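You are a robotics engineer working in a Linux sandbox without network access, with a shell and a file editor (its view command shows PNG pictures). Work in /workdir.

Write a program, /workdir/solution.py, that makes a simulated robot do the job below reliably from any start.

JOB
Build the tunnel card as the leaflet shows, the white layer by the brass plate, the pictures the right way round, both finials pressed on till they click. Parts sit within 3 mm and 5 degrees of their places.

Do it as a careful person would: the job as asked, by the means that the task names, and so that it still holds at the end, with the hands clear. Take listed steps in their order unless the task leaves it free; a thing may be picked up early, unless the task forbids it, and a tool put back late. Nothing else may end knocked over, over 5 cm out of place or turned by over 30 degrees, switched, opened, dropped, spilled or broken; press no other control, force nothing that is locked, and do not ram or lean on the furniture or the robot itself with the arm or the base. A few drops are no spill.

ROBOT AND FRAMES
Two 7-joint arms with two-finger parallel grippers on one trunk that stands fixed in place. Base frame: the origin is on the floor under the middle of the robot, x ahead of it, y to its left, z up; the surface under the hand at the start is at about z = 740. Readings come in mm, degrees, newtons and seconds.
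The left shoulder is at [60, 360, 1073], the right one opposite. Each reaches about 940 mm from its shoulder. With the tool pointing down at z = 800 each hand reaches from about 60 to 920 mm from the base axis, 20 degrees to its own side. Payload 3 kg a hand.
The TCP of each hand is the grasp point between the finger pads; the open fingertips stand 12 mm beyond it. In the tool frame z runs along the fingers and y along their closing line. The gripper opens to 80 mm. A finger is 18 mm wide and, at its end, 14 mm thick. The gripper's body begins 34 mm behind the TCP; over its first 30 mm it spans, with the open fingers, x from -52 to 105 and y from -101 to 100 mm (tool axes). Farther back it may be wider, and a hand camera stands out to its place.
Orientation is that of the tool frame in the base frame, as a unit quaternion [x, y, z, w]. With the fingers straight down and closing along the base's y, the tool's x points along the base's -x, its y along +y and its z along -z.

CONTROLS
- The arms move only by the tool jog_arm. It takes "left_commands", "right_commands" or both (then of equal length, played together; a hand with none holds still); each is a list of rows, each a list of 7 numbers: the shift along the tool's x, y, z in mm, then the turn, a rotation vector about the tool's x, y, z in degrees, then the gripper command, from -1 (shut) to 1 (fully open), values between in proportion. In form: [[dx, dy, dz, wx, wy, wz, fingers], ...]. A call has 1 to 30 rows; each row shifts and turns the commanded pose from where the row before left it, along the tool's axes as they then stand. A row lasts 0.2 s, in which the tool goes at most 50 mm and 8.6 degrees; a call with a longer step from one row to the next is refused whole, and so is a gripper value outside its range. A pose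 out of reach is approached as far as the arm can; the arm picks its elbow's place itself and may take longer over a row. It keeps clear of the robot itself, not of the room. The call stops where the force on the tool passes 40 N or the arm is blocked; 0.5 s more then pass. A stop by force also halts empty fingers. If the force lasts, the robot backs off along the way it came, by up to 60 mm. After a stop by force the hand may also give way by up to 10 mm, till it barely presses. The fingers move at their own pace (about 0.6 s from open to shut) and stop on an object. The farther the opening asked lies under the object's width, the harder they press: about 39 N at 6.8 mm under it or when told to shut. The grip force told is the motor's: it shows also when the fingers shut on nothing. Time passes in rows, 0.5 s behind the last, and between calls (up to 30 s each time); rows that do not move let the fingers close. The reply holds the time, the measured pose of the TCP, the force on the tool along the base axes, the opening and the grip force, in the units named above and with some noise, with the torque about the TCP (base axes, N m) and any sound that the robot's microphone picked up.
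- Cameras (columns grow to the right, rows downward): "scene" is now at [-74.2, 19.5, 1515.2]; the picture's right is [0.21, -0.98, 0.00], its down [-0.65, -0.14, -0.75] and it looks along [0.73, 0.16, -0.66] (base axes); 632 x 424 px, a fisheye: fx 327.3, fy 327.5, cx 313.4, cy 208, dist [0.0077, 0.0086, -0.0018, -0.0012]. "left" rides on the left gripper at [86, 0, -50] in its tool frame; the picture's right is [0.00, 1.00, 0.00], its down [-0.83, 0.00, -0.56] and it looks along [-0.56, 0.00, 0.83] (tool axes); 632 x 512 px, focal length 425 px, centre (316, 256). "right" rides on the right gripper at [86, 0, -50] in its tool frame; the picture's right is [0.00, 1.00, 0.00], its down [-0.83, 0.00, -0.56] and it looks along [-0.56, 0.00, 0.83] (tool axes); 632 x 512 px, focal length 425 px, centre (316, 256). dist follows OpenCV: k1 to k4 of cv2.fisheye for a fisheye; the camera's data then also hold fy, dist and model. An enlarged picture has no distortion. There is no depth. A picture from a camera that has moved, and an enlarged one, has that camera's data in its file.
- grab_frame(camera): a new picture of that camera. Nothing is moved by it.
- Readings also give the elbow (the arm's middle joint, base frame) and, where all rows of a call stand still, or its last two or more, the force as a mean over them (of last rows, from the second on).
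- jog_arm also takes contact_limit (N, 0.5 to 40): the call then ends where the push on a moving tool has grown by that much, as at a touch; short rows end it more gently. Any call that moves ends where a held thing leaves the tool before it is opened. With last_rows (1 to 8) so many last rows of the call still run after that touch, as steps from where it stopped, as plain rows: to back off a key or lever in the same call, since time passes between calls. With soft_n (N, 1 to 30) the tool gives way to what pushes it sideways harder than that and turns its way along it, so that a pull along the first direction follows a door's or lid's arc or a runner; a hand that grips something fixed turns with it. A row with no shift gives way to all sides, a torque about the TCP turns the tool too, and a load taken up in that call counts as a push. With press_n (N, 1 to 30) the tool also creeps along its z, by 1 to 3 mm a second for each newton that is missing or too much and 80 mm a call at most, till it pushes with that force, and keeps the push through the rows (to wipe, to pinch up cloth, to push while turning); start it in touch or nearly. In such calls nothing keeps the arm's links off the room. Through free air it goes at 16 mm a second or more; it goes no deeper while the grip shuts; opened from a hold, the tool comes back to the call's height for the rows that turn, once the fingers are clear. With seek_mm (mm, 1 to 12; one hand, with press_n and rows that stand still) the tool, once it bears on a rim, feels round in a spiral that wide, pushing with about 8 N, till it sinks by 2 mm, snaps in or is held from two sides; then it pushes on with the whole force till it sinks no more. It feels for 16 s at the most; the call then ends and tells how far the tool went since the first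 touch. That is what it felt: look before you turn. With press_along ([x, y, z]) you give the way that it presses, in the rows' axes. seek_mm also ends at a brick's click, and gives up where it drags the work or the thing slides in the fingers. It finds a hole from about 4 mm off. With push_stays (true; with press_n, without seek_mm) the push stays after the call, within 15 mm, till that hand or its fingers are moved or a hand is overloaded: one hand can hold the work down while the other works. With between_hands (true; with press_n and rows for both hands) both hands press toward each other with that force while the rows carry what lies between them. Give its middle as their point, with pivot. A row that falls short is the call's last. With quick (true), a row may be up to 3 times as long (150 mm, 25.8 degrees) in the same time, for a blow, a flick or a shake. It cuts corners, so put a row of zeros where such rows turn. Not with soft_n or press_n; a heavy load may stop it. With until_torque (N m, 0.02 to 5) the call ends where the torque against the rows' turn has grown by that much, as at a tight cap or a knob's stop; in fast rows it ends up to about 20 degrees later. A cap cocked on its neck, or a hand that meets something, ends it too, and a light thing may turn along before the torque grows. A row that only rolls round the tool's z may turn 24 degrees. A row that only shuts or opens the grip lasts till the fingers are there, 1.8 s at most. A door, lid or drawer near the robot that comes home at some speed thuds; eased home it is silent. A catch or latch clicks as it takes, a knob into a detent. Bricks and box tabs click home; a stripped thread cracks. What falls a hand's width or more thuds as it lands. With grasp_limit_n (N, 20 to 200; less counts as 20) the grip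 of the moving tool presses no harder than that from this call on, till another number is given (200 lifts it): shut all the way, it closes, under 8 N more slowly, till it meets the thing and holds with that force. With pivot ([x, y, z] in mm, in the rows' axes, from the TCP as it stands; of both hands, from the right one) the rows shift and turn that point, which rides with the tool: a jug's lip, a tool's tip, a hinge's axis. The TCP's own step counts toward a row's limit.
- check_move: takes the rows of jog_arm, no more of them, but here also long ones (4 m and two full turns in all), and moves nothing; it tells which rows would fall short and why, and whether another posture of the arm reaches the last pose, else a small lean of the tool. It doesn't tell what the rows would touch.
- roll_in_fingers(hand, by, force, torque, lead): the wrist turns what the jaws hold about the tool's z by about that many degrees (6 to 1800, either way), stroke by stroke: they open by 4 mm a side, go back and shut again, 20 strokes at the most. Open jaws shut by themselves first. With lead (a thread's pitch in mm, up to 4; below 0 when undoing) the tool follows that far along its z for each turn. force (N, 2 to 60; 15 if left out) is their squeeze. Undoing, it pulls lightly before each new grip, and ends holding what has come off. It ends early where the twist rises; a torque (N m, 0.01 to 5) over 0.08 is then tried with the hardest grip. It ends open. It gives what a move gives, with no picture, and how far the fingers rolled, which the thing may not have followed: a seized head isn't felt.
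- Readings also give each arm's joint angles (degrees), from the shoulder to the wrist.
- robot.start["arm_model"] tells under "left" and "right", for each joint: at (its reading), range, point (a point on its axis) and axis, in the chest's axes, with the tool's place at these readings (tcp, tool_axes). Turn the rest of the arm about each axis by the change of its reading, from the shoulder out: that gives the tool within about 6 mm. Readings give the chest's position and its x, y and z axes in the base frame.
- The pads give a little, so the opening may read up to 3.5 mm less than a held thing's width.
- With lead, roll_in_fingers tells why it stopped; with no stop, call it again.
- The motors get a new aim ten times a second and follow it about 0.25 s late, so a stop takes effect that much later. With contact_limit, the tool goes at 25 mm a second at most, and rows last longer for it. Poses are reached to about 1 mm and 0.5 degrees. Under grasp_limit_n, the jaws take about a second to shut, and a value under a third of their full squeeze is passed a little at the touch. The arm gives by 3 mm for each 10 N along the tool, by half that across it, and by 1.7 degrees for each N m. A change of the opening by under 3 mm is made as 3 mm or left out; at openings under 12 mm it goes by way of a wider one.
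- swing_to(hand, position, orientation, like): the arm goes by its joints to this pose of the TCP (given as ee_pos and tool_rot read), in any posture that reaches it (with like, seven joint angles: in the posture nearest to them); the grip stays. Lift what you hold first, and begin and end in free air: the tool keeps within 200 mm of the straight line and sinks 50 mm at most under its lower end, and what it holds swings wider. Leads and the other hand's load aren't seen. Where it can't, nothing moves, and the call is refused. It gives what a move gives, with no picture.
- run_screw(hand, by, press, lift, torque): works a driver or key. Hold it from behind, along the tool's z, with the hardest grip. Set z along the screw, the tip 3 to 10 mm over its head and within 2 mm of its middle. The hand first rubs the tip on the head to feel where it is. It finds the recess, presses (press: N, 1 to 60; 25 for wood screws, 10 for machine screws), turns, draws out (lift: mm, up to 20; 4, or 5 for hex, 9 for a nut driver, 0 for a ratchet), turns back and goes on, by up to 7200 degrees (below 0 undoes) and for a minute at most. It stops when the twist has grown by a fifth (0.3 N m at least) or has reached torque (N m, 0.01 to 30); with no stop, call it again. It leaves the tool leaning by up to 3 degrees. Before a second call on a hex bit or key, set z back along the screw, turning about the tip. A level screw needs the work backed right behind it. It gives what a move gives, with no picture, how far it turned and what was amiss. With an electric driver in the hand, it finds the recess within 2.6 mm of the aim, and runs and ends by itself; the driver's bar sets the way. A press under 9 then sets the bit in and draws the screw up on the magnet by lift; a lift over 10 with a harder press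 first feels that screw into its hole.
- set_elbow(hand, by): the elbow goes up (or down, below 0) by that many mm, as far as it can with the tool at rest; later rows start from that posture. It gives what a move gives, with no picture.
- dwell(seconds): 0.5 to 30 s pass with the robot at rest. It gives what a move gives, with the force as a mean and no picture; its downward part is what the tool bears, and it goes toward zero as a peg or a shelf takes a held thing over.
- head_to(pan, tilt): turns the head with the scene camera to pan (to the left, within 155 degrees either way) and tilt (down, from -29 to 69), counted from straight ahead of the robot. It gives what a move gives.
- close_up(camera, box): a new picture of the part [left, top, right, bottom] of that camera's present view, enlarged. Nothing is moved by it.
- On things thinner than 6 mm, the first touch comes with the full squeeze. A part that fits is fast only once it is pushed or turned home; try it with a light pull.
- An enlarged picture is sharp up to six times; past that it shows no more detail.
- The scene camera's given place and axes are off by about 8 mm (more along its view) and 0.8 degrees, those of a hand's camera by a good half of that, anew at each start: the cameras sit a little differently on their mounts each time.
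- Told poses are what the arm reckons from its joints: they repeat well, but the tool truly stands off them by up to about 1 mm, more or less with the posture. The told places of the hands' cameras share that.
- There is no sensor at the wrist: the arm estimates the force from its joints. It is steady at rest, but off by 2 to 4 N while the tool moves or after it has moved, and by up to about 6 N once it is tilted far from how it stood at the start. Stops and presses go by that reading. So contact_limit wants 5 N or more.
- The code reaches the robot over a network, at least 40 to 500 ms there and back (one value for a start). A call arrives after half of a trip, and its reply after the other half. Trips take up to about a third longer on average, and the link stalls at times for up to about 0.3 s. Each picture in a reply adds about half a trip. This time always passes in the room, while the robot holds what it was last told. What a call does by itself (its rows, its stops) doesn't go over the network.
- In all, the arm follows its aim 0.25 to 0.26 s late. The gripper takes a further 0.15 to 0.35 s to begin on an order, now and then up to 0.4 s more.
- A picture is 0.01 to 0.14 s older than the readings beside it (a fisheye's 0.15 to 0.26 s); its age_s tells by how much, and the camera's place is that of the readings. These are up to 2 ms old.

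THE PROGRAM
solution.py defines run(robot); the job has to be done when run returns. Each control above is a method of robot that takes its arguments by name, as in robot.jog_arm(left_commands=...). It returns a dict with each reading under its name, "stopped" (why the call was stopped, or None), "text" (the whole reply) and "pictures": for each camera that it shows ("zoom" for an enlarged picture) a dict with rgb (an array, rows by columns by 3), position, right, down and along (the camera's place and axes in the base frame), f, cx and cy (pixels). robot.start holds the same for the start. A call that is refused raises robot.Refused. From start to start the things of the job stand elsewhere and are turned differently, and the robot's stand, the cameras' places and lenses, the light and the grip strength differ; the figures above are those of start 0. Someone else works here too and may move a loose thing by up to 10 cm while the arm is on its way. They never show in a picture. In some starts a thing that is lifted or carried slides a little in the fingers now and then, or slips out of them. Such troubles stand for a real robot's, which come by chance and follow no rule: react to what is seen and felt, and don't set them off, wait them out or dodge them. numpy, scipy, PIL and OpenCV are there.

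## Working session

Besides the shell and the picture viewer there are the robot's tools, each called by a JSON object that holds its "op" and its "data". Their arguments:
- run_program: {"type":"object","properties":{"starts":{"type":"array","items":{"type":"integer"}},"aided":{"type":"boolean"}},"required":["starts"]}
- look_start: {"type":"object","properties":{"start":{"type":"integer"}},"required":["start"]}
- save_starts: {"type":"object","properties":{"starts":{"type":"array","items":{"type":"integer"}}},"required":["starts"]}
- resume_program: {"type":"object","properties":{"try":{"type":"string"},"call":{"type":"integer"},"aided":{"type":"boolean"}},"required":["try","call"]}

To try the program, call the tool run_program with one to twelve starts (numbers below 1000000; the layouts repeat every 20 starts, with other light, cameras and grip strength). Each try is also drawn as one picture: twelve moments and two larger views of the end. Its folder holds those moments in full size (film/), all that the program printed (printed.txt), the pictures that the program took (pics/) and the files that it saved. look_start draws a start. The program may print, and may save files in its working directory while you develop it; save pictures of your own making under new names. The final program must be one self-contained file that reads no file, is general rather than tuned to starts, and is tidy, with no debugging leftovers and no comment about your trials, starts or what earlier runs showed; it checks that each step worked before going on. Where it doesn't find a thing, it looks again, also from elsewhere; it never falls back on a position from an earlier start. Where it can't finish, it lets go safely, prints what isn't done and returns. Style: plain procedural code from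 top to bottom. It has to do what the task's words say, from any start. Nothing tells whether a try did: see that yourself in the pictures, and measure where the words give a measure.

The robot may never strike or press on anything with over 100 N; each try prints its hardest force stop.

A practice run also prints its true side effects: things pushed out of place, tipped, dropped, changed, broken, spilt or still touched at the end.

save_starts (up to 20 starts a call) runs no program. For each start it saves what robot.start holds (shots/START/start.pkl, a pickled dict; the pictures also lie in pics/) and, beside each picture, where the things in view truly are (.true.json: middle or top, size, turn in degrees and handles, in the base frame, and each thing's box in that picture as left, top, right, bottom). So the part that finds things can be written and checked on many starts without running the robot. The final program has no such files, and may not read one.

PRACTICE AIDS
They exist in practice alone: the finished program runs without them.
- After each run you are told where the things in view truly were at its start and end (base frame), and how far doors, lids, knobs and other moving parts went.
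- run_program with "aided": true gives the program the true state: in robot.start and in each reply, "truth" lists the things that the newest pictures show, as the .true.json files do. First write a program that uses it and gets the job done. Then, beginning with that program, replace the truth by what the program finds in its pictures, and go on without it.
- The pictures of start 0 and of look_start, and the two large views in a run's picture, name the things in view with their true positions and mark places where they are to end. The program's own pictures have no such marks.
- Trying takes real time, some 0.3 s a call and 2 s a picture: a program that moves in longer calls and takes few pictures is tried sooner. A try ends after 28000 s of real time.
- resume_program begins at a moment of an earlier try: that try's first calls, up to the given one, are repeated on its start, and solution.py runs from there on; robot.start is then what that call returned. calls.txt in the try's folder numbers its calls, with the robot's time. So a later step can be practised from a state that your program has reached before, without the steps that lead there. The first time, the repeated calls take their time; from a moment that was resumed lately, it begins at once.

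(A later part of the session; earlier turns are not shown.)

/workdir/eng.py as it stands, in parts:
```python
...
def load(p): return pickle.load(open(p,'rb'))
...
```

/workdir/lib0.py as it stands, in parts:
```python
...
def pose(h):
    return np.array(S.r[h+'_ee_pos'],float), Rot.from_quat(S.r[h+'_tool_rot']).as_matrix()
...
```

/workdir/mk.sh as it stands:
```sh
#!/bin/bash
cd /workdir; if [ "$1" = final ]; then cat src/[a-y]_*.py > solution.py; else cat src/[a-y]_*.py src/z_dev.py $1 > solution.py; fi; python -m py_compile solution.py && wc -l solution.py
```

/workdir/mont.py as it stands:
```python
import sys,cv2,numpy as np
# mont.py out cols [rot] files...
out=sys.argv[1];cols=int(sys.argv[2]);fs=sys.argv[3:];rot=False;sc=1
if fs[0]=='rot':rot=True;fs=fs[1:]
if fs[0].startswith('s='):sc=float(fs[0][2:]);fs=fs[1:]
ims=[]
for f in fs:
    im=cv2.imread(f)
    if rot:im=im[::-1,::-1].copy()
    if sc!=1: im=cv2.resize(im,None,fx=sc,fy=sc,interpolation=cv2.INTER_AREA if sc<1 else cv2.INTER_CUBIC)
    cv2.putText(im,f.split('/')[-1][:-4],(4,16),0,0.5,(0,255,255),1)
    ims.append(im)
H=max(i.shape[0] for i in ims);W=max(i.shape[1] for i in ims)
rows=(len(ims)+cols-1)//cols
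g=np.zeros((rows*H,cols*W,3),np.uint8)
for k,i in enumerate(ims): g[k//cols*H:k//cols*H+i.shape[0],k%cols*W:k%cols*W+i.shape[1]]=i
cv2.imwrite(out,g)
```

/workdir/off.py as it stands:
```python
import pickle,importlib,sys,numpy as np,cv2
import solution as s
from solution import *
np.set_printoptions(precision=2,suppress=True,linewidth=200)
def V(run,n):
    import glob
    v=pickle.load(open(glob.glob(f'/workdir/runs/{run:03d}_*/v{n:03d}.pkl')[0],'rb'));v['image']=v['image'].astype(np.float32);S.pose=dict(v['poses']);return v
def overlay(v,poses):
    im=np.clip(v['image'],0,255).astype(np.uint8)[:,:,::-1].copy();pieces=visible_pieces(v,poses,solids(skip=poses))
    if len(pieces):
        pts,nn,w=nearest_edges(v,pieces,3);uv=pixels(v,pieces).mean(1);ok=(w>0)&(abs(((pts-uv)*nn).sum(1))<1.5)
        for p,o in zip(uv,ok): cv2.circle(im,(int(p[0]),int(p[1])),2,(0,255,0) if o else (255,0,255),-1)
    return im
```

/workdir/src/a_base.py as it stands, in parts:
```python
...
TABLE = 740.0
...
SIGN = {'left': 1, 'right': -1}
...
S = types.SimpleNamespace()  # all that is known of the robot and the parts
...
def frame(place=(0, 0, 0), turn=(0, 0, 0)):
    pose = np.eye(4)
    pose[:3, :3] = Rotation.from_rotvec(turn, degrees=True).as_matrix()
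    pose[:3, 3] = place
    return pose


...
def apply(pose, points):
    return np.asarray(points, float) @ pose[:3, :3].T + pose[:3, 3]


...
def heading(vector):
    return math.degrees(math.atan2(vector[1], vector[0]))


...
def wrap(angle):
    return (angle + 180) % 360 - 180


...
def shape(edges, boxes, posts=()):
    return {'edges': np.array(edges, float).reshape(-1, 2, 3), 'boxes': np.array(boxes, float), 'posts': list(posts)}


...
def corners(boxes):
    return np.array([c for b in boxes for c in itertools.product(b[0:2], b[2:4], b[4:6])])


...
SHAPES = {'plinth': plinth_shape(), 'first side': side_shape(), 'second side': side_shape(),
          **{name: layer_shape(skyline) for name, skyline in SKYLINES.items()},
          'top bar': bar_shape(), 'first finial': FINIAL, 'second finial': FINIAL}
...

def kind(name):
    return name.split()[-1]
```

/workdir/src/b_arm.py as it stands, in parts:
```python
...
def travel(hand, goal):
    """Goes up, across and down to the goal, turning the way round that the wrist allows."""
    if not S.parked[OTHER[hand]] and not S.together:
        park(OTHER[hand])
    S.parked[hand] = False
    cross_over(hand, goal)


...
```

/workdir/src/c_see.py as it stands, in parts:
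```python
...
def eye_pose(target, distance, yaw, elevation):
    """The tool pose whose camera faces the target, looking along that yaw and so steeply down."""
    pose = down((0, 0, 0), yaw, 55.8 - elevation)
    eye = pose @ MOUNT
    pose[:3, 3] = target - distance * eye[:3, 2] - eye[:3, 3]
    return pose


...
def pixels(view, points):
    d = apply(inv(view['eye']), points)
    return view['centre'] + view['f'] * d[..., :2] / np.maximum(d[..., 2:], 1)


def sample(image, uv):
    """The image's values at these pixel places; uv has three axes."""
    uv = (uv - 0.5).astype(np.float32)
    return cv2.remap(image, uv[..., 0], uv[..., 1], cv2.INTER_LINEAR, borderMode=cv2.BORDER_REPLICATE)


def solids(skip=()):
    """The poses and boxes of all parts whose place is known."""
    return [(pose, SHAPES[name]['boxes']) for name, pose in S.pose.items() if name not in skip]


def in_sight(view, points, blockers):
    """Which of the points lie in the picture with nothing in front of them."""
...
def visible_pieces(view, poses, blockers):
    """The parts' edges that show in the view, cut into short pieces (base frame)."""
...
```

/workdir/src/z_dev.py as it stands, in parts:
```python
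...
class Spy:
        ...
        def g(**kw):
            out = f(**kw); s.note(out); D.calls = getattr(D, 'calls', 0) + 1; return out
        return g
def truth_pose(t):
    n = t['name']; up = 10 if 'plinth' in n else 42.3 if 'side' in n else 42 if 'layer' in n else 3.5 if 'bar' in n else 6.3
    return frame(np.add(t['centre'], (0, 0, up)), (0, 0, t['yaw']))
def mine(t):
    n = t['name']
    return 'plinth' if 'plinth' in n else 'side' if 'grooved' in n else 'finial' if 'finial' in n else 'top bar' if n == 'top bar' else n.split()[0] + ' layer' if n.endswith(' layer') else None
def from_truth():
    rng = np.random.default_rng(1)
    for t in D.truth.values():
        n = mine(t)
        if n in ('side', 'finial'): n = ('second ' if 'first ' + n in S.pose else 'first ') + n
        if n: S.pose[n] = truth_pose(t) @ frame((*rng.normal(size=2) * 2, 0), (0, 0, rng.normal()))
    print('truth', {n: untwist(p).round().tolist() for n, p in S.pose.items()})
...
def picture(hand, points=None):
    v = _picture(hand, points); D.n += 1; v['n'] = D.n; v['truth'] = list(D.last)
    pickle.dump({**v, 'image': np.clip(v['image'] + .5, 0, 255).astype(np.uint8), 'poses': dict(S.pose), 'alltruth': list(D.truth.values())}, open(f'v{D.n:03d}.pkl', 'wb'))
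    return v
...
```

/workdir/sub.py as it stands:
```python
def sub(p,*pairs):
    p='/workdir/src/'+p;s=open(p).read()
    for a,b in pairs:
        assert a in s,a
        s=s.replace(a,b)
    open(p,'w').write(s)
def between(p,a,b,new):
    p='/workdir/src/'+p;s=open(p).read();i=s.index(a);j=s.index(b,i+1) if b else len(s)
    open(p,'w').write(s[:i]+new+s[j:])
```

```bash
cd /workdir && R=runs/011_start12 && python mont.py v/m.png 3 rot s=0.8 $R/o0{27,28,29,30,35}.jpg runs/011_start8/o074.jpg; grep -E "^(left|right) (7[5-9]|8[0-6]) " $R/jog.txt | cut -c1-200; grep -E " (5[5-9]|60) " runs/011_start8/jog.txt | grep -E "^right (5[5-9]|60) "; sed -n 55,61p runs/011_start8/calls.txt
```

```text
right 75 2 [ 0.1  -0.47  0.82  0.2   0.22  0.11] [ 31.  60.  18.  60. -18.  63. -38.] 31 [ 0.3 -0.7 -0.5] 29.6 None
right 76 6 [ 0.17 -0.54  0.9   0.2   0.22  0.07] [ 32.  61.  18.  60. -18.  61. -38.] 30 [-1.  -0.9  0.9] 29.6 None
right 77 4 [ 0.16 -0.74  0.8   0.28  0.14  0.07] [ 32.  61.  18.  60. -18.  61. -38.] 31 [-0.4 -1.   1. ] 1.7 None
right 78 5 [ 0.03 -0.01  1.2   0.2   0.22  0.07] [ 31.  59.  18.  61. -18.  63. -38.] 31 [ 0.1 -0.5  0.4] 1.7 None
right 80 12 [ 0.42 -0.04  0.79  0.01  0.   -0.08] [ 14.  24.  18. 105.  -8.  52. -33.] 161 [-0.1 -0.4  0. ] 1.7 None
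right 82 5 [ 0.91 -0.35  0.78  0.01  0.15 -0.06] [ 14.  26.  17. 106.  -9.  49. -32.] 164 [-0.2  0.3  0.5] 1.7 None
right 83 20 [ 0.42 -0.61  1.22  0.01  0.3   0.05] [ 15.  33.  15. 107. -12.  41. -30.] 167 [-1.1 -2.4  1.6] 1.7 None
right 84 4 [-0.41 -0.27  1.23  0.01  0.3   0.05] [ 16.  33.  15. 107. -12.  41. -30.] 167 [ 0.9 -0.7  0.6] 12.7 None
right 85 5 [ 0.28 -0.05  1.32  0.14  0.11  0.11] [ 14.  26.  17. 106.  -9.  48. -32.] 165 [-0.3  0.2 -0.4] 12.7 None
right 55 2 [ 1.62 -2.31  0.38 -0.16  0.1  -0.05] [15. 43.  4. 85. -3. 52. 21.] 91 [-0.8  0.7 -0.2] 29.6 None
right 56 6 [ 1.17 -2.01  0.35 -0.19 -0.18 -0.14] [15. 45.  3. 86. -3. 49. 21.] 91 [-1.1  0.3  0.5] 29.6 None
right 57 4 [ 1.07 -2.    0.25  0.27 -0.3  -0.14] [16. 45.  3. 85. -4. 49. 22.] 91 [-0.3  0.4  0.1] 10.5 None
right 58 5 [ 1.57 -2.06  0.75  0.27 -0.3  -0.14] [15. 43.  3. 86. -4. 52. 21.] 92 [ 0.1  0.2 -1.6] 10.5 None
right 60 32 [ 0.  0.  0.  0. -0.  0.] [ 13.  36.  12.  82.  -8.  63. -19.] 81 [-0.1  0.7 -0.8] 0.0 stopped in row 10 (right hand): the held thing left the tool; the commanded pose is now the measured one
55 102.9 s jog_arm
56 104.8 s jog_arm
57 106.7 s jog_arm
58 108.5 s jog_arm
59 108.7 s close_up
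60 111.3 s jog_arm
61 111.5 s grab_frame
```

View /workdir/v/m.png

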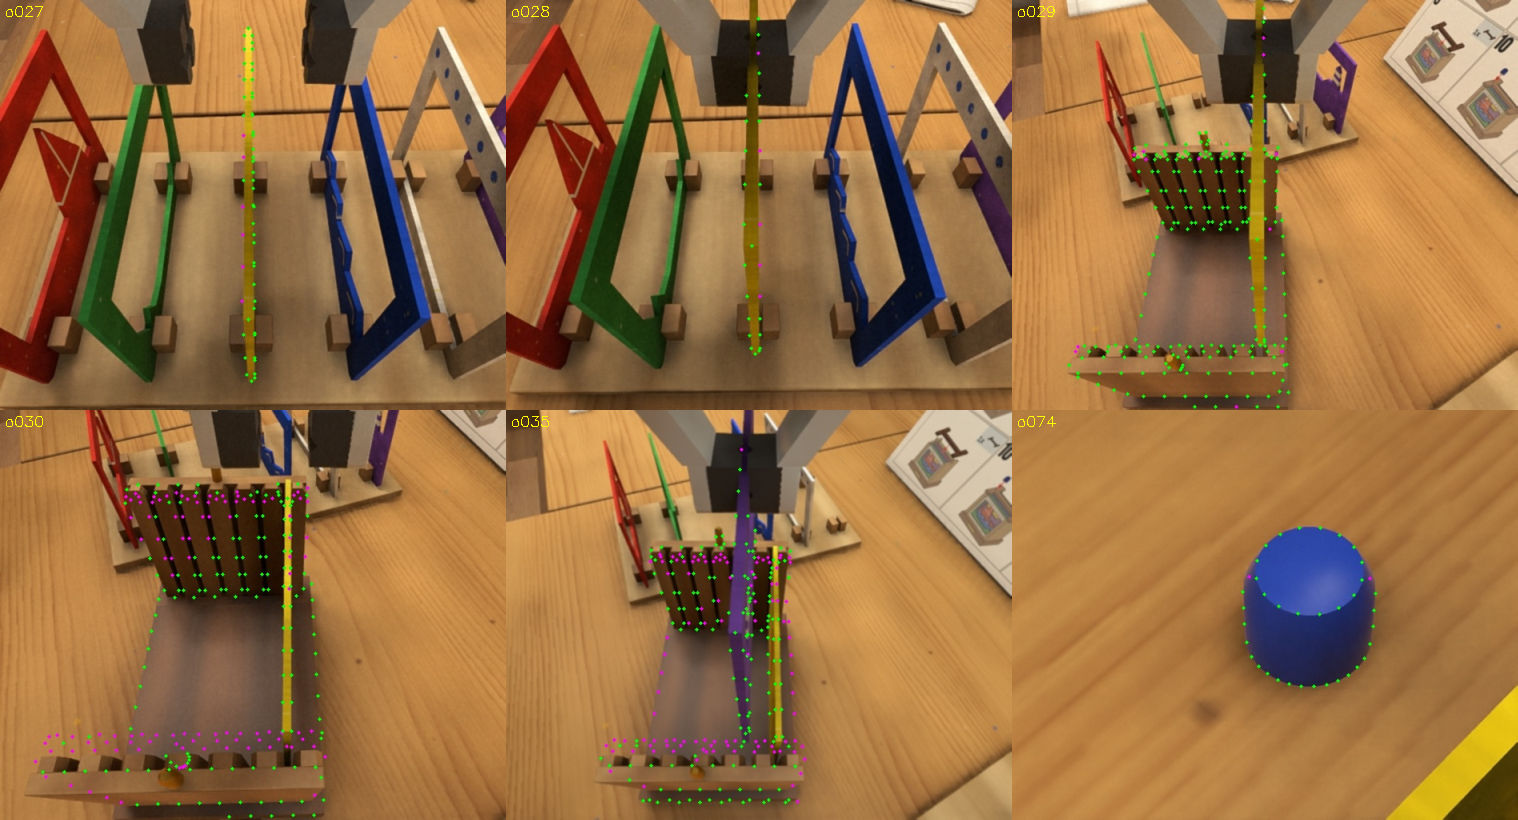

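```bash
cd /workdir && cat > show.py <<'E'
import sys,pickle,cv2,numpy as np,glob
# show.py cols scale run:n run:n ...
cols=int(sys.argv[1]);sc=float(sys.argv[2]);ims=[]
for a in sys.argv[3:]:
    r,ns=a.split(':')
    for n in ns.split(','):
        d=glob.glob(f'runs/{r}')[0];o=glob.glob(f'{d}/o{int(n):03d}.jpg')
        im=cv2.imread(o[0]) if o else pickle.load(open(f'{d}/v{int(n):03d}.pkl','rb'))['image'][:,:,::-1]
        im=cv2.resize(im[::-1,::-1].copy(),None,fx=sc,fy=sc,interpolation=cv2.INTER_AREA);cv2.putText(im,f'{r} {n}',(4,16),0,0.5,(0,255,255),1);ims.append(im)
while len(ims)%cols: ims.append(0*ims[0])
cv2.imwrite('v/m.png',np.vstack([np.hstack(ims[i:i+cols]) for i in range(0,len(ims),cols)]))
E
python show.py 4 0.62 011_start8:1,2,3,4 011_start6:1,2,3,4 011_start13:1,2,3,4
```

```text
(no output)
```

View /workdir/v/m.png

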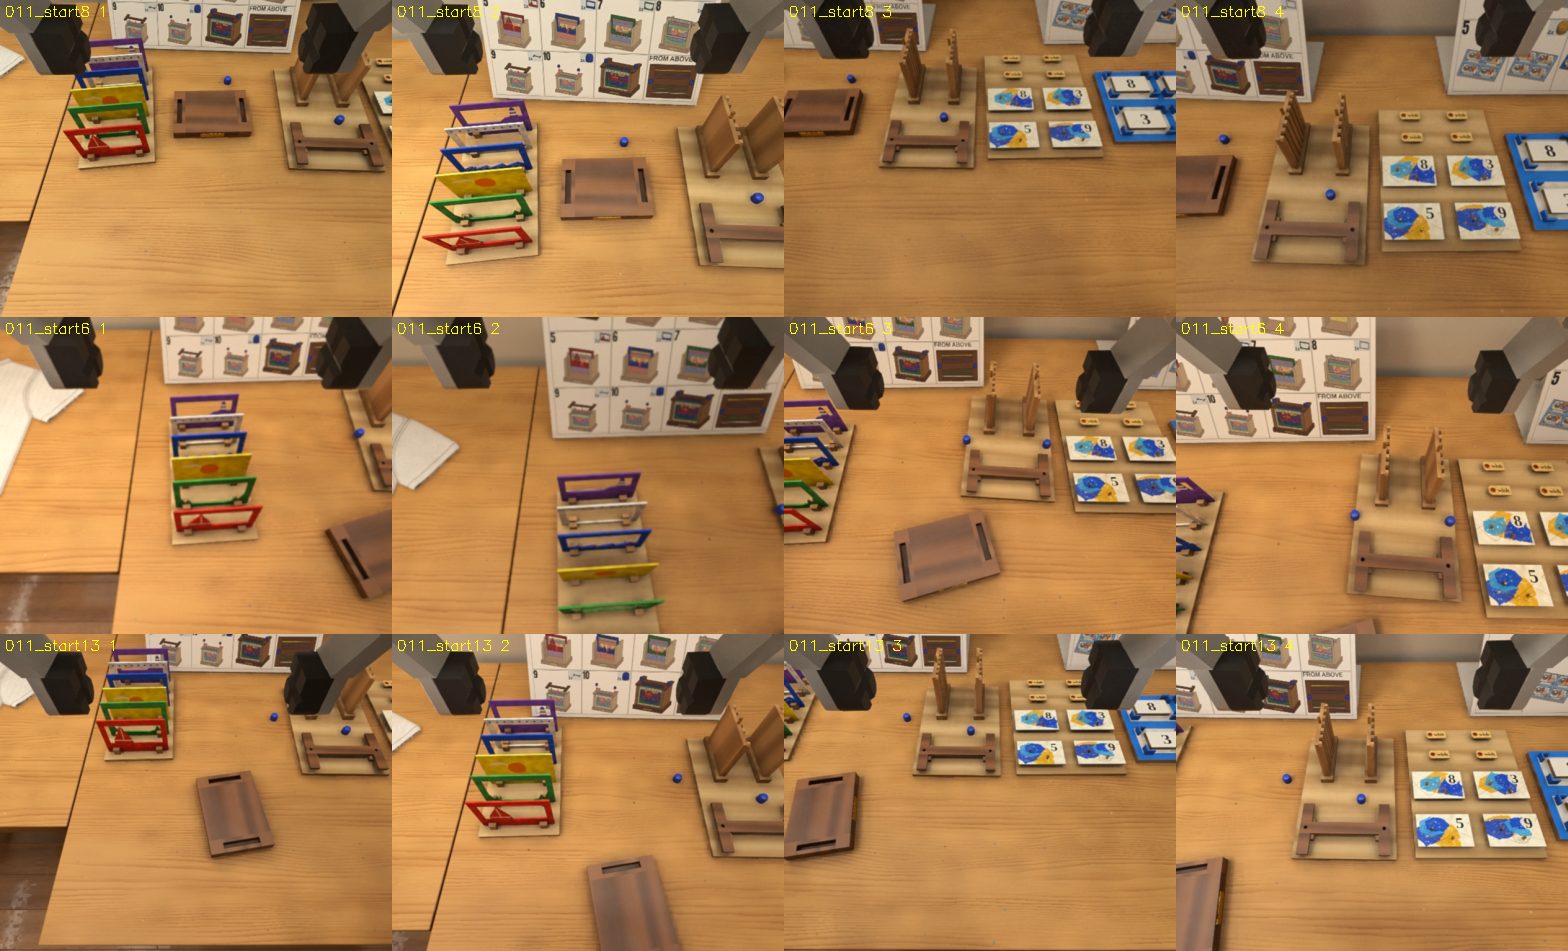

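```bash
cd /workdir && ./mk.sh final && cat > t10.py <<'E'
from off import *
import glob
def load(d,n):
    v=pickle.load(open(f'{d}/v{n:03d}.pkl','rb'));v['image']=v['image'].astype(np.float32);return v
def final(d):
    "calibrated survey views and good poses"
    cal={};poses={}
    for n in range(13,80):
        try:v=load(d,n)
        except: break
        cal[v['hand']]=inv(v['told'])@v['eye']
    vs=[load(d,n) for n in range(1,5)]
    for v in vs:v['eye']=v['told']@cal[v['hand']]
    return vs
def tint(im):
    l=np.log(im+8);l-=np.median(l[::4,::4].reshape(-1,3),0)
    return np.stack([l.mean(2),l[...,0]-l[...,1],l[...,1]-l[...,2]],-1)
exec(open('src/z_dev.py').read().split('def truth_pose')[1].split('def from_truth')[0].join(['def truth_pose','']))
rng=np.random.default_rng(0);data={};ims=[]
for d in sorted(glob.glob('runs/009*')+glob.glob('runs/011*')):
    vs=final(d);S.pose={}
    for t in vs[-1]['alltruth']:
        n=mine(t)
        if n in('side','finial'):n=('second ' if 'first '+n in S.pose else 'first ')+n
        if n:S.pose[n]=truth_pose(t)
    for v in vs:
        f=tint(v['image'])
        for n,T in S.pose.items():
            b=SHAPES[n]['boxes'];vol=np.prod(b[:,1::2]-b[:,::2],1).clip(0);k=rng.choice(len(b),300,p=vol/vol.sum())
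            P=apply(T,b[k,::2]+(b[k,1::2]-b[k,::2])*rng.uniform(.25,.75,(300,3)));ok=in_sight(v,P,solids([n]))
            if ok.sum()>30: data.setdefault(n.replace('first ','').replace('second ',''),[]).append(sample(f,pixels(v,P[ok])[None])[0])
    f=tint(vs[3]['image']);ims.append(np.vstack([np.clip(128+f[::-1,::-1,i]*s,0,255) for i,s in enumerate((120,400,250))]))
for n,L in data.items():
    A=np.vstack(L);print(n.ljust(13),*[np.percentile(A[:,i],[10,50,90]) for i in range(3)],'view medians sd',np.std([np.median(a,0) for a in L],0))
cv2.imwrite('v/m.png',cv2.resize(np.hstack(ims),None,fx=.5,fy=.5,interpolation=cv2.INTER_AREA))
E
python t10.py
```

```text
705 solution.py
plinth        [-0.43 -0.28 -0.12] [-0.03  0.03  0.08] [-0.28 -0.21 -0.12] view medians sd [0.1  0.04 0.05]
yellow layer  [-1.08 -0.87 -0.49] [-0.05  0.01  0.52] [0.75 1.7  2.09] view medians sd [0.06 0.02 0.18]
purple layer  [-0.84 -0.68 -0.44] [0.   0.26 0.3 ] [-1.2  -1.11 -0.63] view medians sd [0.06 0.03 0.06]
red layer     [-1.36 -1.18 -0.56] [0.76 1.16 1.3 ] [-0.16  0.14  0.26] view medians sd [0.18 0.13 0.1 ]
blue layer    [-1.15 -0.99 -0.43] [-0.97 -0.67 -0.22] [-1.32 -1.18 -0.57] view medians sd [0.14 0.22 0.17]
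green layer   [-1.21 -1.01 -0.35] [-1.04 -0.89 -0.41] [0.17 0.45 0.56] view medians sd [0.16 0.17 0.06]
white layer   [-0.33 -0.09  0.4 ] [-0.25 -0.14 -0.09] [-0.47 -0.33 -0.17] view medians sd [0.06 0.03 0.07]
top bar       [-0.53 -0.36 -0.19] [0.02 0.06 0.09] [-0.22 -0.16 -0.1 ] view medians sd [0.1  0.02 0.03]
finial        [-0.91 -0.56 -0.04] [-0.58 -0.5  -0.43] [-1.3  -1.2  -1.06] view medians sd [0.29 0.04 0.07]
side          [-0.71 -0.48 -0.1 ] [0.03 0.11 0.16] [-0.01  0.09  0.15] view medians sd [0.16 0.03 0.04][ WARN:0@1.571] global loadsave.cpp:1063 imwrite_ Unsupported depth image for selected encoder is fallbacked to CV_8U.
```

View /workdir/v/m.png

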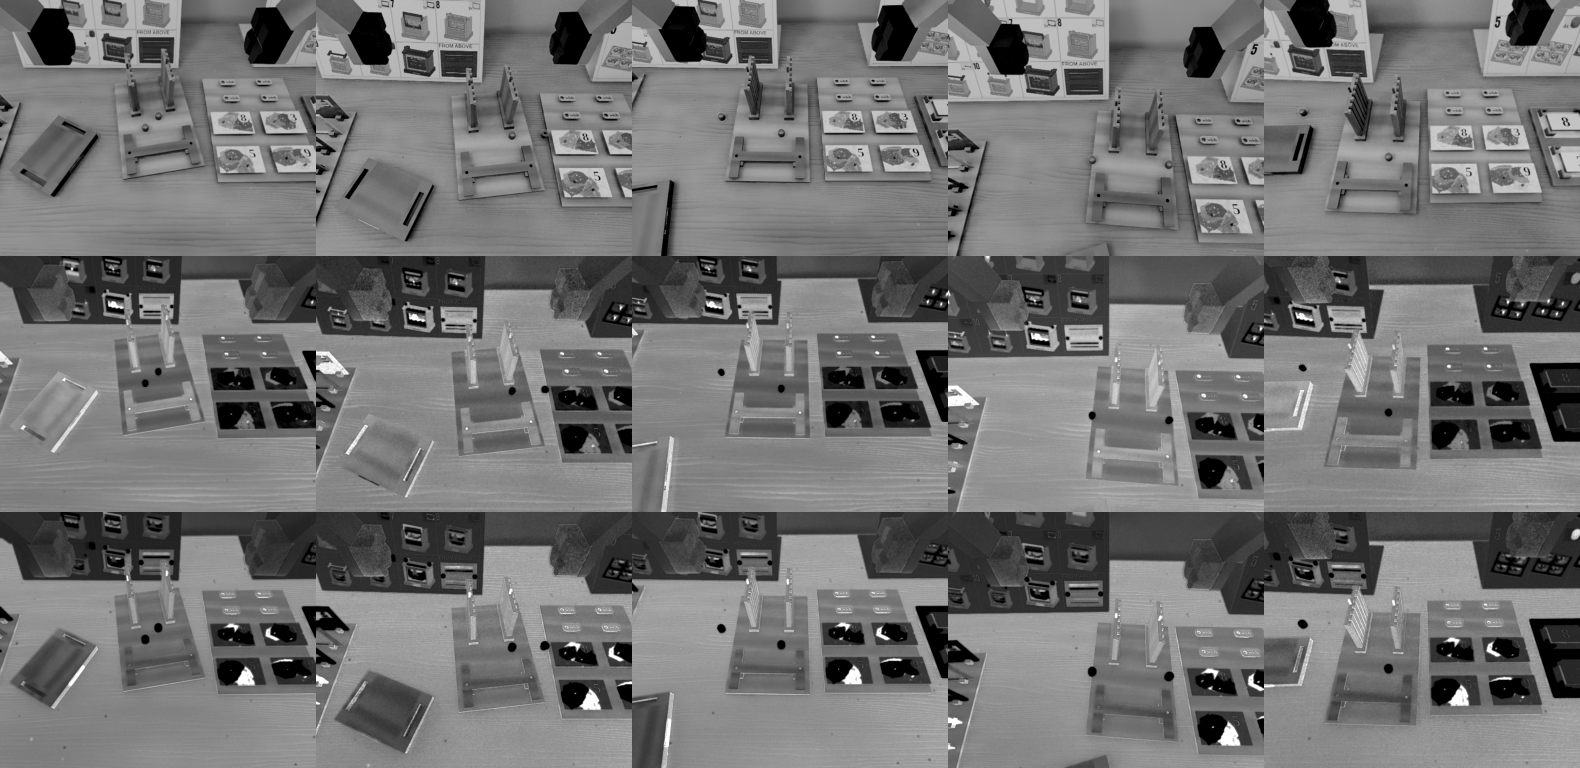

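```bash
cd /workdir && cat > src/d_find.py <<'E'
# ---------------------------------------------------------------- searching for a part

# Colours against the table's, as logarithms (brightness, red over green, green over blue): mean and spread.
COLOURS = {'plinth': ((-0.35, 0.04, -0.18), (0.35, 0.09, 0.13)), 'bar': ((-0.38, 0.06, -0.16), (0.3, 0.08, 0.12)),
           'side': ((-0.45, 0.11, 0.05), (0.45, 0.08, 0.16)), 'finial': ((-0.55, -0.5, -1.2), (0.6, 0.2, 0.3)),
           'yellow': ((-0.7, 0, 1.5), (0.6, 0.4, 0.65)), 'purple': ((-0.6, 0.22, -1.05), (0.6, 0.2, 0.35)),
           'red': ((-0.95, 1.1, 0.1), (0.7, 0.35, 0.35)), 'blue': ((-0.8, -0.65, -1.15), (0.7, 0.35, 0.4)),
           'green': ((-0.8, -0.85, 0.4), (0.7, 0.35, 0.35)), 'white': ((0.1, -0.19, -0.42), (0.45, 0.1, 0.16))}
BENCH = np.array([(300, -520, TABLE), (930, 460, TABLE + 120)])  # the room in which parts are looked for


def likeness(view, name):
    """For each pixel, how well it has the part's colour."""
    logs = np.log(view['image'] + 8)
    some = logs[::4, ::4].reshape(-1, 3)
    logs -= np.median(some[some[:, 0] - some[:, 2] >= np.median(some[:, 0] - some[:, 2])], axis=0)
    tint = np.dstack([logs.mean(2), logs[..., 0] - logs[..., 1], logs[..., 1] - logs[..., 2]])
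    mean, spread = COLOURS.get(kind(name)) or COLOURS[name.split()[0]]
    return np.exp(-0.5 * (((tint - mean) / spread) ** 2).sum(2)).astype(np.float32)


def edge_maps(view):
    """How clear an edge each pixel shows, for eight directions; the edges of known parts are left out."""
    gx, gy = (cv2.Sobel(view['image'], -1, *order) / 4 for order in ((1, 0), (0, 1)))
    level = view['image'].mean(2) + 25
    unknown = np.ones(level.shape, np.uint8)
    if S.pose:
        for a, b in pixels(view, visible_pieces(view, S.pose, [])).astype(int):
            cv2.line(unknown, a, b, 0, 4)
    maps = []
    for angle in np.arange(8) * math.pi / 8:
        c, s = math.cos(angle), math.sin(angle)
        contrast = (norm(gy * c - gx * s, axis=2) - 0.7 * norm(gx * c + gy * s, axis=2)) / level
        maps.append(np.clip((contrast - 0.04) / 0.12, 0, 1) * unknown)
    return np.dstack(maps).astype(np.float32)


def probes(name, rng):
    """Points inside the part, and for each octant that an eye may be in, pieces of the edges that it sees."""
    boxes = SHAPES[name]['boxes']
    size = boxes[:, 1::2] - boxes[:, 0::2]
    which = rng.choice(len(boxes), 32, p=size.prod(1) / size.prod(1).sum())
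    inside = boxes[which, 0::2] + size[which] * rng.uniform(0.15, 0.85, (32, 3))
    pieces = []
    for signs in itertools.product((-1, 1), repeat=3):
        along = -np.array(signs) / math.sqrt(3)
        eye = frame(centre(name) - 400 * along, Rotation.align_vectors([along], [(0, 0, 1)])[0].as_rotvec(degrees=True))
        view = {'eye': eye, 'f': 1400, 'centre': 400, 'image': np.empty((800, 800, 0)), 'fingers': (eye, np.zeros((0, 6)))}
        seen = visible_pieces(view, {name: np.eye(4)}, [])
        pieces.append(seen[np.linspace(0, len(seen) - 1, 56).astype(int)])
    return inside - centre(name), np.array(pieces) - centre(name)


def look_up(view, image, turns, places, points):
    """The image under the points of many trial poses; with pairs of points, in the channel of their direction."""
    eye = inv(view['eye']).astype(np.float32)
    d = points.astype(np.float32) @ (eye[:3, :3] @ turns.astype(np.float32)).transpose(0, 2, 1)
    d += apply(eye, places).astype(np.float32)[:, None]
    uv = d[..., :2] * (np.float32(view['f']) / np.maximum(d[..., 2:], 1)) + view['centre'].astype(np.float32)
    channel = 0
    if image.ndim == 3:
        run, uv = uv[:, 1::2] - uv[:, 0::2], (uv[:, 1::2] + uv[:, 0::2]) / 2
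        channel = np.rint(np.arctan2(run[..., 1], run[..., 0]) * (8 / math.pi)).astype(int) % 8
    u, v = uv[..., 0].astype(int), uv[..., 1].astype(int)
    shown = (u > 0) & (v > 0) & (u < image.shape[1]) & (v < image.shape[0])
    return (np.atleast_3d(image)[v * shown, u * shown, channel] * shown).sum(1), shown.sum(1)


def mean_over(readings, least):
    """The mean of what look_up read in several views, counting at least so many points."""
    total, count = np.sum(readings, axis=0)
    return total / np.maximum(count, least)


def guesses(name, views, anyhow):
    """Poses in which the part might be, best first: standing as it was laid out, or lying anyhow."""
    rng = np.random.default_rng(0)
    inside, pieces = probes(name, rng)
    box = corners(SHAPES[name]['boxes']) - centre(name)
    box = corners([np.column_stack([box.min(0), box.max(0)]).ravel()])
    radius = norm(box[0])
    colours, edges = [likeness(view, name) for view in views], [edge_maps(view) for view in views]

    def colour_score(turns, places, points, blur):
        return mean_over([look_up(view, cv2.GaussianBlur(c, (0, 0), blur), turns, places, points)
                          for view, c in zip(views, colours)], len(points) * min(2, len(views)))

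    def edge_score(turns, places, reach):
        readings, disc = [], cv2.getStructuringElement(cv2.MORPH_ELLIPSE, (reach * 2 - 1,) * 2)
        for view, e in zip(views, edges):
            e = cv2.GaussianBlur(cv2.dilate(e, disc), (0, 0), reach / 2)
            e -= 0.7 * cv2.blur(e.mean(2), (25, 25))[..., None]
            octant = (np.einsum('nij,ni->nj', turns, view['eye'][:3, 3] - places) > 0) @ (4, 2, 1)
            readings.append(look_up(view, e, turns, places, pieces.reshape(8, -1, 3)[octant]))
        return mean_over(readings, pieces.shape[1] * min(2, len(views)))

    def settle(turns, places):
        """Lifts the trial poses out of the table; a standing part has its known height."""
        lowest = (turns[:, 2] @ box.T).min(1)
        places[:, 2] = np.maximum(places[:, 2], TABLE - lowest) if anyhow else TABLE + STANDS_ON[kind(name)] - lowest
        return places

    n = 100000
    places = rng.uniform(*BENCH, (n, 3))
    if not anyhow:
        places = settle(np.eye(3)[None], places)
    weight = colour_score(np.eye(3)[None].repeat(n, 0), places, np.zeros((1, 3)), radius / 4) ** 2 + 1e-9
    places = places[rng.choice(n, n, p=weight / weight.sum())] + rng.normal(size=(n, 3)) * radius / 8
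    turns = Rotation.from_euler('z', rng.uniform(0, 360, (n, 1)), degrees=True).as_matrix()
    if anyhow:
        square = Rotation.create_group('O')[rng.integers(24, size=n)]
        askew = Rotation.from_rotvec(rng.normal(size=(n, 3)) * rng.choice((0, 0.15, 0.6), (n, 1)))
        turns = turns @ (square * askew).as_matrix()
        places[:, 2] -= 120 * (rng.random(n) < 0.4)
    places = settle(turns, places)
    best = np.argsort(-colour_score(turns, places, inside[:12], 4))[:n // 4]
    turns, places = turns[best], places[best]
    for reach in (8, 6, 5, 4, 3, 2, 2):
        if reach < 8:
            fresh = (np.arange(len(places) * 40) % 40 > 0)[:, None]
            change = rng.normal(size=(len(fresh), 6)) * fresh * reach * rng.uniform(0.3, 1.1, (len(fresh), 1))
            change[:, 3:] *= np.array((anyhow, anyhow, 1)) / max(radius, 30)
            turns = Rotation.from_rotvec(change[:, 3:]).as_matrix() @ turns.repeat(40, 0)
            places = settle(turns, places.repeat(40, 0) + change[:, :3])
        score = edge_score(turns, places, reach) + 0.7 * colour_score(turns, places, inside, reach / 2)
        order = np.argsort(-score)
        cells = np.rint(np.hstack([places / 16, turns[:, 0] * 2, turns[:, 2] * 2]))[order]
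        best = order[np.sort(np.unique(cells, axis=0, return_index=True)[1])[:reach * 30]]
        turns, places, score = turns[best], places[best], score[best]
    found = []
    for turn, place, sc in zip(turns, places, score):
        if all(norm(place - apply(other, centre(name))) > radius / 3 for other, _ in found):
            found.append((frame(place, Rotation.from_matrix(turn).as_rotvec(degrees=True)) @ frame(-centre(name)), sc))
    return found


def survey():
    for hand in SIGN:
        for x in (560, 720):
            travel(hand, eye_pose((x, SIGN[hand] * 170 - 20, TABLE + 30), 450, 0, 60))
            picture(hand)
    from_truth()


E
python - <<'E'
from sub import *
sub('a_base.py',("""def kind(name):
    return name.split()[-1]
""","""STANDS_ON = {'plinth': 2, 'side': 11, 'layer': 9, 'bar': 17.5, 'finial': 5}  # a laid-out part's foot over the table


def kind(name):
    return name.split()[-1]


def centre(name):
    points = corners(SHAPES[name]['boxes'])
    return (points.min(0) + points.max(0)) / 2
"""))
E
./mk.sh final; cat >> off.py <<'E'
import glob,time
def load(d,n):
    v=pickle.load(open(f'{d}/v{n:03d}.pkl','rb'));v['image']=v['image'].astype(np.float32);return v
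def calibrated(d,ns):
    cal={}
    for n in range(13,40):
        try:v=load(d,n)
        except: break
        cal[v['hand']]=inv(v['told'])@v['eye']
    vs=[load(d,n) for n in ns]
    for v in vs:v['eye']=v['told']@cal[v['hand']]
    return vs
exec(open('/workdir/src/z_dev.py').read().split('def truth_pose')[1].split('def from_truth')[0].join(['def truth_pose','']))
def truths(ts):
    P={}
    for t in ts:
        n=mine(t)
        if n in('side','finial'):n=('second ' if 'first '+n in P else 'first ')+n
        if n:P[n]=truth_pose(t)
    return P
E
cat > t11.py <<'E'
from off import *
for d in sorted(glob.glob('runs/009*')+glob.glob('runs/011*')):
    vs=calibrated(d,range(1,5));P=truths(vs[-1]['alltruth']);S.pose={};print(d)
    for n in ['plinth','top bar','red layer','green layer','yellow layer','blue layer','purple layer','white layer','first side','first finial']:
        t=time.time();g=guesses(n,vs,False);out=[]
        for T,sc in g[:5]:
            e=min((norm(T[:3,3]-Q[:3,3]),abs(wrap(heading(T[:2,0])-heading(Q[:2,0])))) for m,Q in P.items() if SHAPES[m] is SHAPES[n] or kind(m)==kind(n)=='side')
            out.append('%.2f:%d,%d'%(sc,*e))
        print('  ',n.ljust(13),'%.1fs'%(time.time()-t),*out)
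        if kind(n) not in('side','finial'):S.pose[n]=P[n]
E
python t11.py
```

```text
849 solution.py
runs/009_start0
   plinth        3.3s 1.19:2,0
   top bar       3.1s 1.22:2,0 0.65:212,56 0.60:181,127
   red layer     3.0s 1.12:0,0 0.57:29,3 0.56:80,85 0.47:36,2 0.46:59,96
   green layer   3.0s 0.97:0,1 0.55:79,95 0.50:36,37 0.48:65,92 0.47:31,145
   yellow layer  3.1s 1.02:1,0 0.65:32,35 0.62:26,175
   blue layer    3.0s 0.71:0,0 0.54:83,177 0.53:38,1 0.50:40,49 0.46:709,50
   purple layer  3.1s 0.88:1,2 0.57:40,53 0.55:69,77 0.52:26,31
   white layer   3.0s 0.76:503,83 0.76:269,15 0.75:306,43 0.74:315,90 0.74:340,172
   first side    3.0s 0.79:29,167 0.75:3,0 0.68:9,12 0.67:64,13 0.64:29,178
   first finial  2.9s 1.23:2,75 1.16:2,145 0.95:6,110 0.86:276,128 0.86:280,67
runs/011_start12
   plinth        3.0s 1.04:0,179 0.71:212,152
   top bar       3.1s 1.14:1,0 0.57:92,92 0.52:31,7 0.50:66,87
   red layer     3.1s 1.06:1,0 0.66:23,2 0.58:41,0 0.56:28,0
   green layer   3.1s 0.92:1,1 0.56:38,36 0.49:28,33 0.46:39,143 0.44:84,94
   yellow layer  3.0s 1.02:1,1 0.66:36,177 0.65:25,177 0.65:23,6
   blue layer    3.0s 0.76:0,177 0.59:33,148 0.50:85,177 0.45:53,29 0.44:578,12
   purple layer  3.0s 0.92:0,3 0.61:30,173
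   white layer   3.0s 0.86:258,98 0.82:226,81 0.81:278,79 0.77:222,92 0.72:295,72
   first side    3.1s 1.03:2,0 0.95:1,4 0.90:26,166 0.86:39,24 0.81:56,20
   first finial  2.9s 1.27:4,117
runs/011_start13
   plinth        3.2s 0.98:0,179 0.68:246,80 0.61:290,76 0.55:30,0 0.53:336,135
   top bar       3.4s 1.17:0,0 0.60:128,1 0.53:83,111 0.52:50,175
   red layer     3.2s 1.17:1,0 0.59:30,175 0.57:44,3 0.53:32,39 0.52:72,64
   green layer   3.2s 0.94:0,0 0.53:69,86 0.53:77,100 0.52:101,66 0.48:30,39
   yellow layer  3.2s 0.97:0,0 0.76:32,30 0.72:41,178
   blue layer    3.2s 0.62:0,0 0.56:84,2 0.52:82,81 0.51:47,133 0.51:59,13
   purple layer  3.2s 0.74:1,179 0.53:29,176 0.53:83,67 0.51:62,70 0.50:25,152
   white layer   3.0s 0.81:181,91 0.75:159,91 0.73:271,161 0.73:0,2 0.72:678,118
   first side    3.1s 0.96:3,1 0.87:30,0 0.82:1,0 0.72:474,88 0.70:121,178
   first finial  2.9s 1.28:2,15 0.83:235,57 0.81:239,122 0.74:226,119 0.74:236,101
runs/011_start6
   plinth        3.2s 0.75:0,0 0.73:176,162 0.59:318,161 0.58:175,23 0.57:189,107
   top bar       3.1s 1.18:0,179 0.58:128,0 0.56:42,170 0.53:43,171 0.53:92,93
   red layer     3.0s 0.76:0,1 0.55:41,1 0.45:40,178 0.40:83,88
   green layer   3.0s 1.10:0,0 0.59:39,179 0.55:81,85 0.53:27,28 0.50:42,5
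   yellow layer  3.0s 1.21:0,0 0.69:27,179 0.65:37,0 0.61:28,149
   blue layer    3.0s 0.84:1,179 0.60:23,153 0.49:74,93 0.46:49,13 0.43:60,92
   purple layer  3.1s 1.05:1,1 0.56:31,37 0.54:29,172
   white layer   3.0s 0.85:250,85 0.84:326,95 0.83:381,80 0.83:275,86 0.81:246,171
   first side    3.0s 1.00:7,173 0.94:32,12 0.91:8,0 0.87:35,171 0.81:39,179
   first finial  2.9s 1.28:3,166 1.14:2,110 0.81:129,96 0.80:5,150 0.80:127,122
runs/011_start8
   plinth        2.9s 1.20:1,178 0.81:37,3
   top bar       3.0s 1.10:1,0 0.63:242,3 0.57:210,2 0.56:250,9 0.54:228,179
   red layer     2.9s 1.14:2,0 0.59:31,178 0.56:52,12 0.51:24,14
   green layer   3.0s 1.01:1,0 0.58:37,35 0.55:31,38 0.53:34,145 0.52:82,99
   yellow layer  3.0s 1.01:2,1 0.69:42,179 0.67:24,26 0.60:23,148
   blue layer    2.9s 0.78:1,178 0.59:65,76 0.58:82,1 0.56:39,177 0.54:581,1
   purple layer  2.9s 0.88:2,0 0.64:58,76 0.63:53,80 0.63:73,100
   white layer   2.9s 0.95:208,86 0.86:173,87 0.84:683,109 0.82:174,31 0.81:698,108
   first side    3.0s 0.93:1,0 0.89:1,0 0.73:42,8 0.71:32,11 0.69:80,0
   first finial  2.8s 1.27:3,13 1.08:8,171 0.84:8,145 0.81:11,109 0.78:225,57
```

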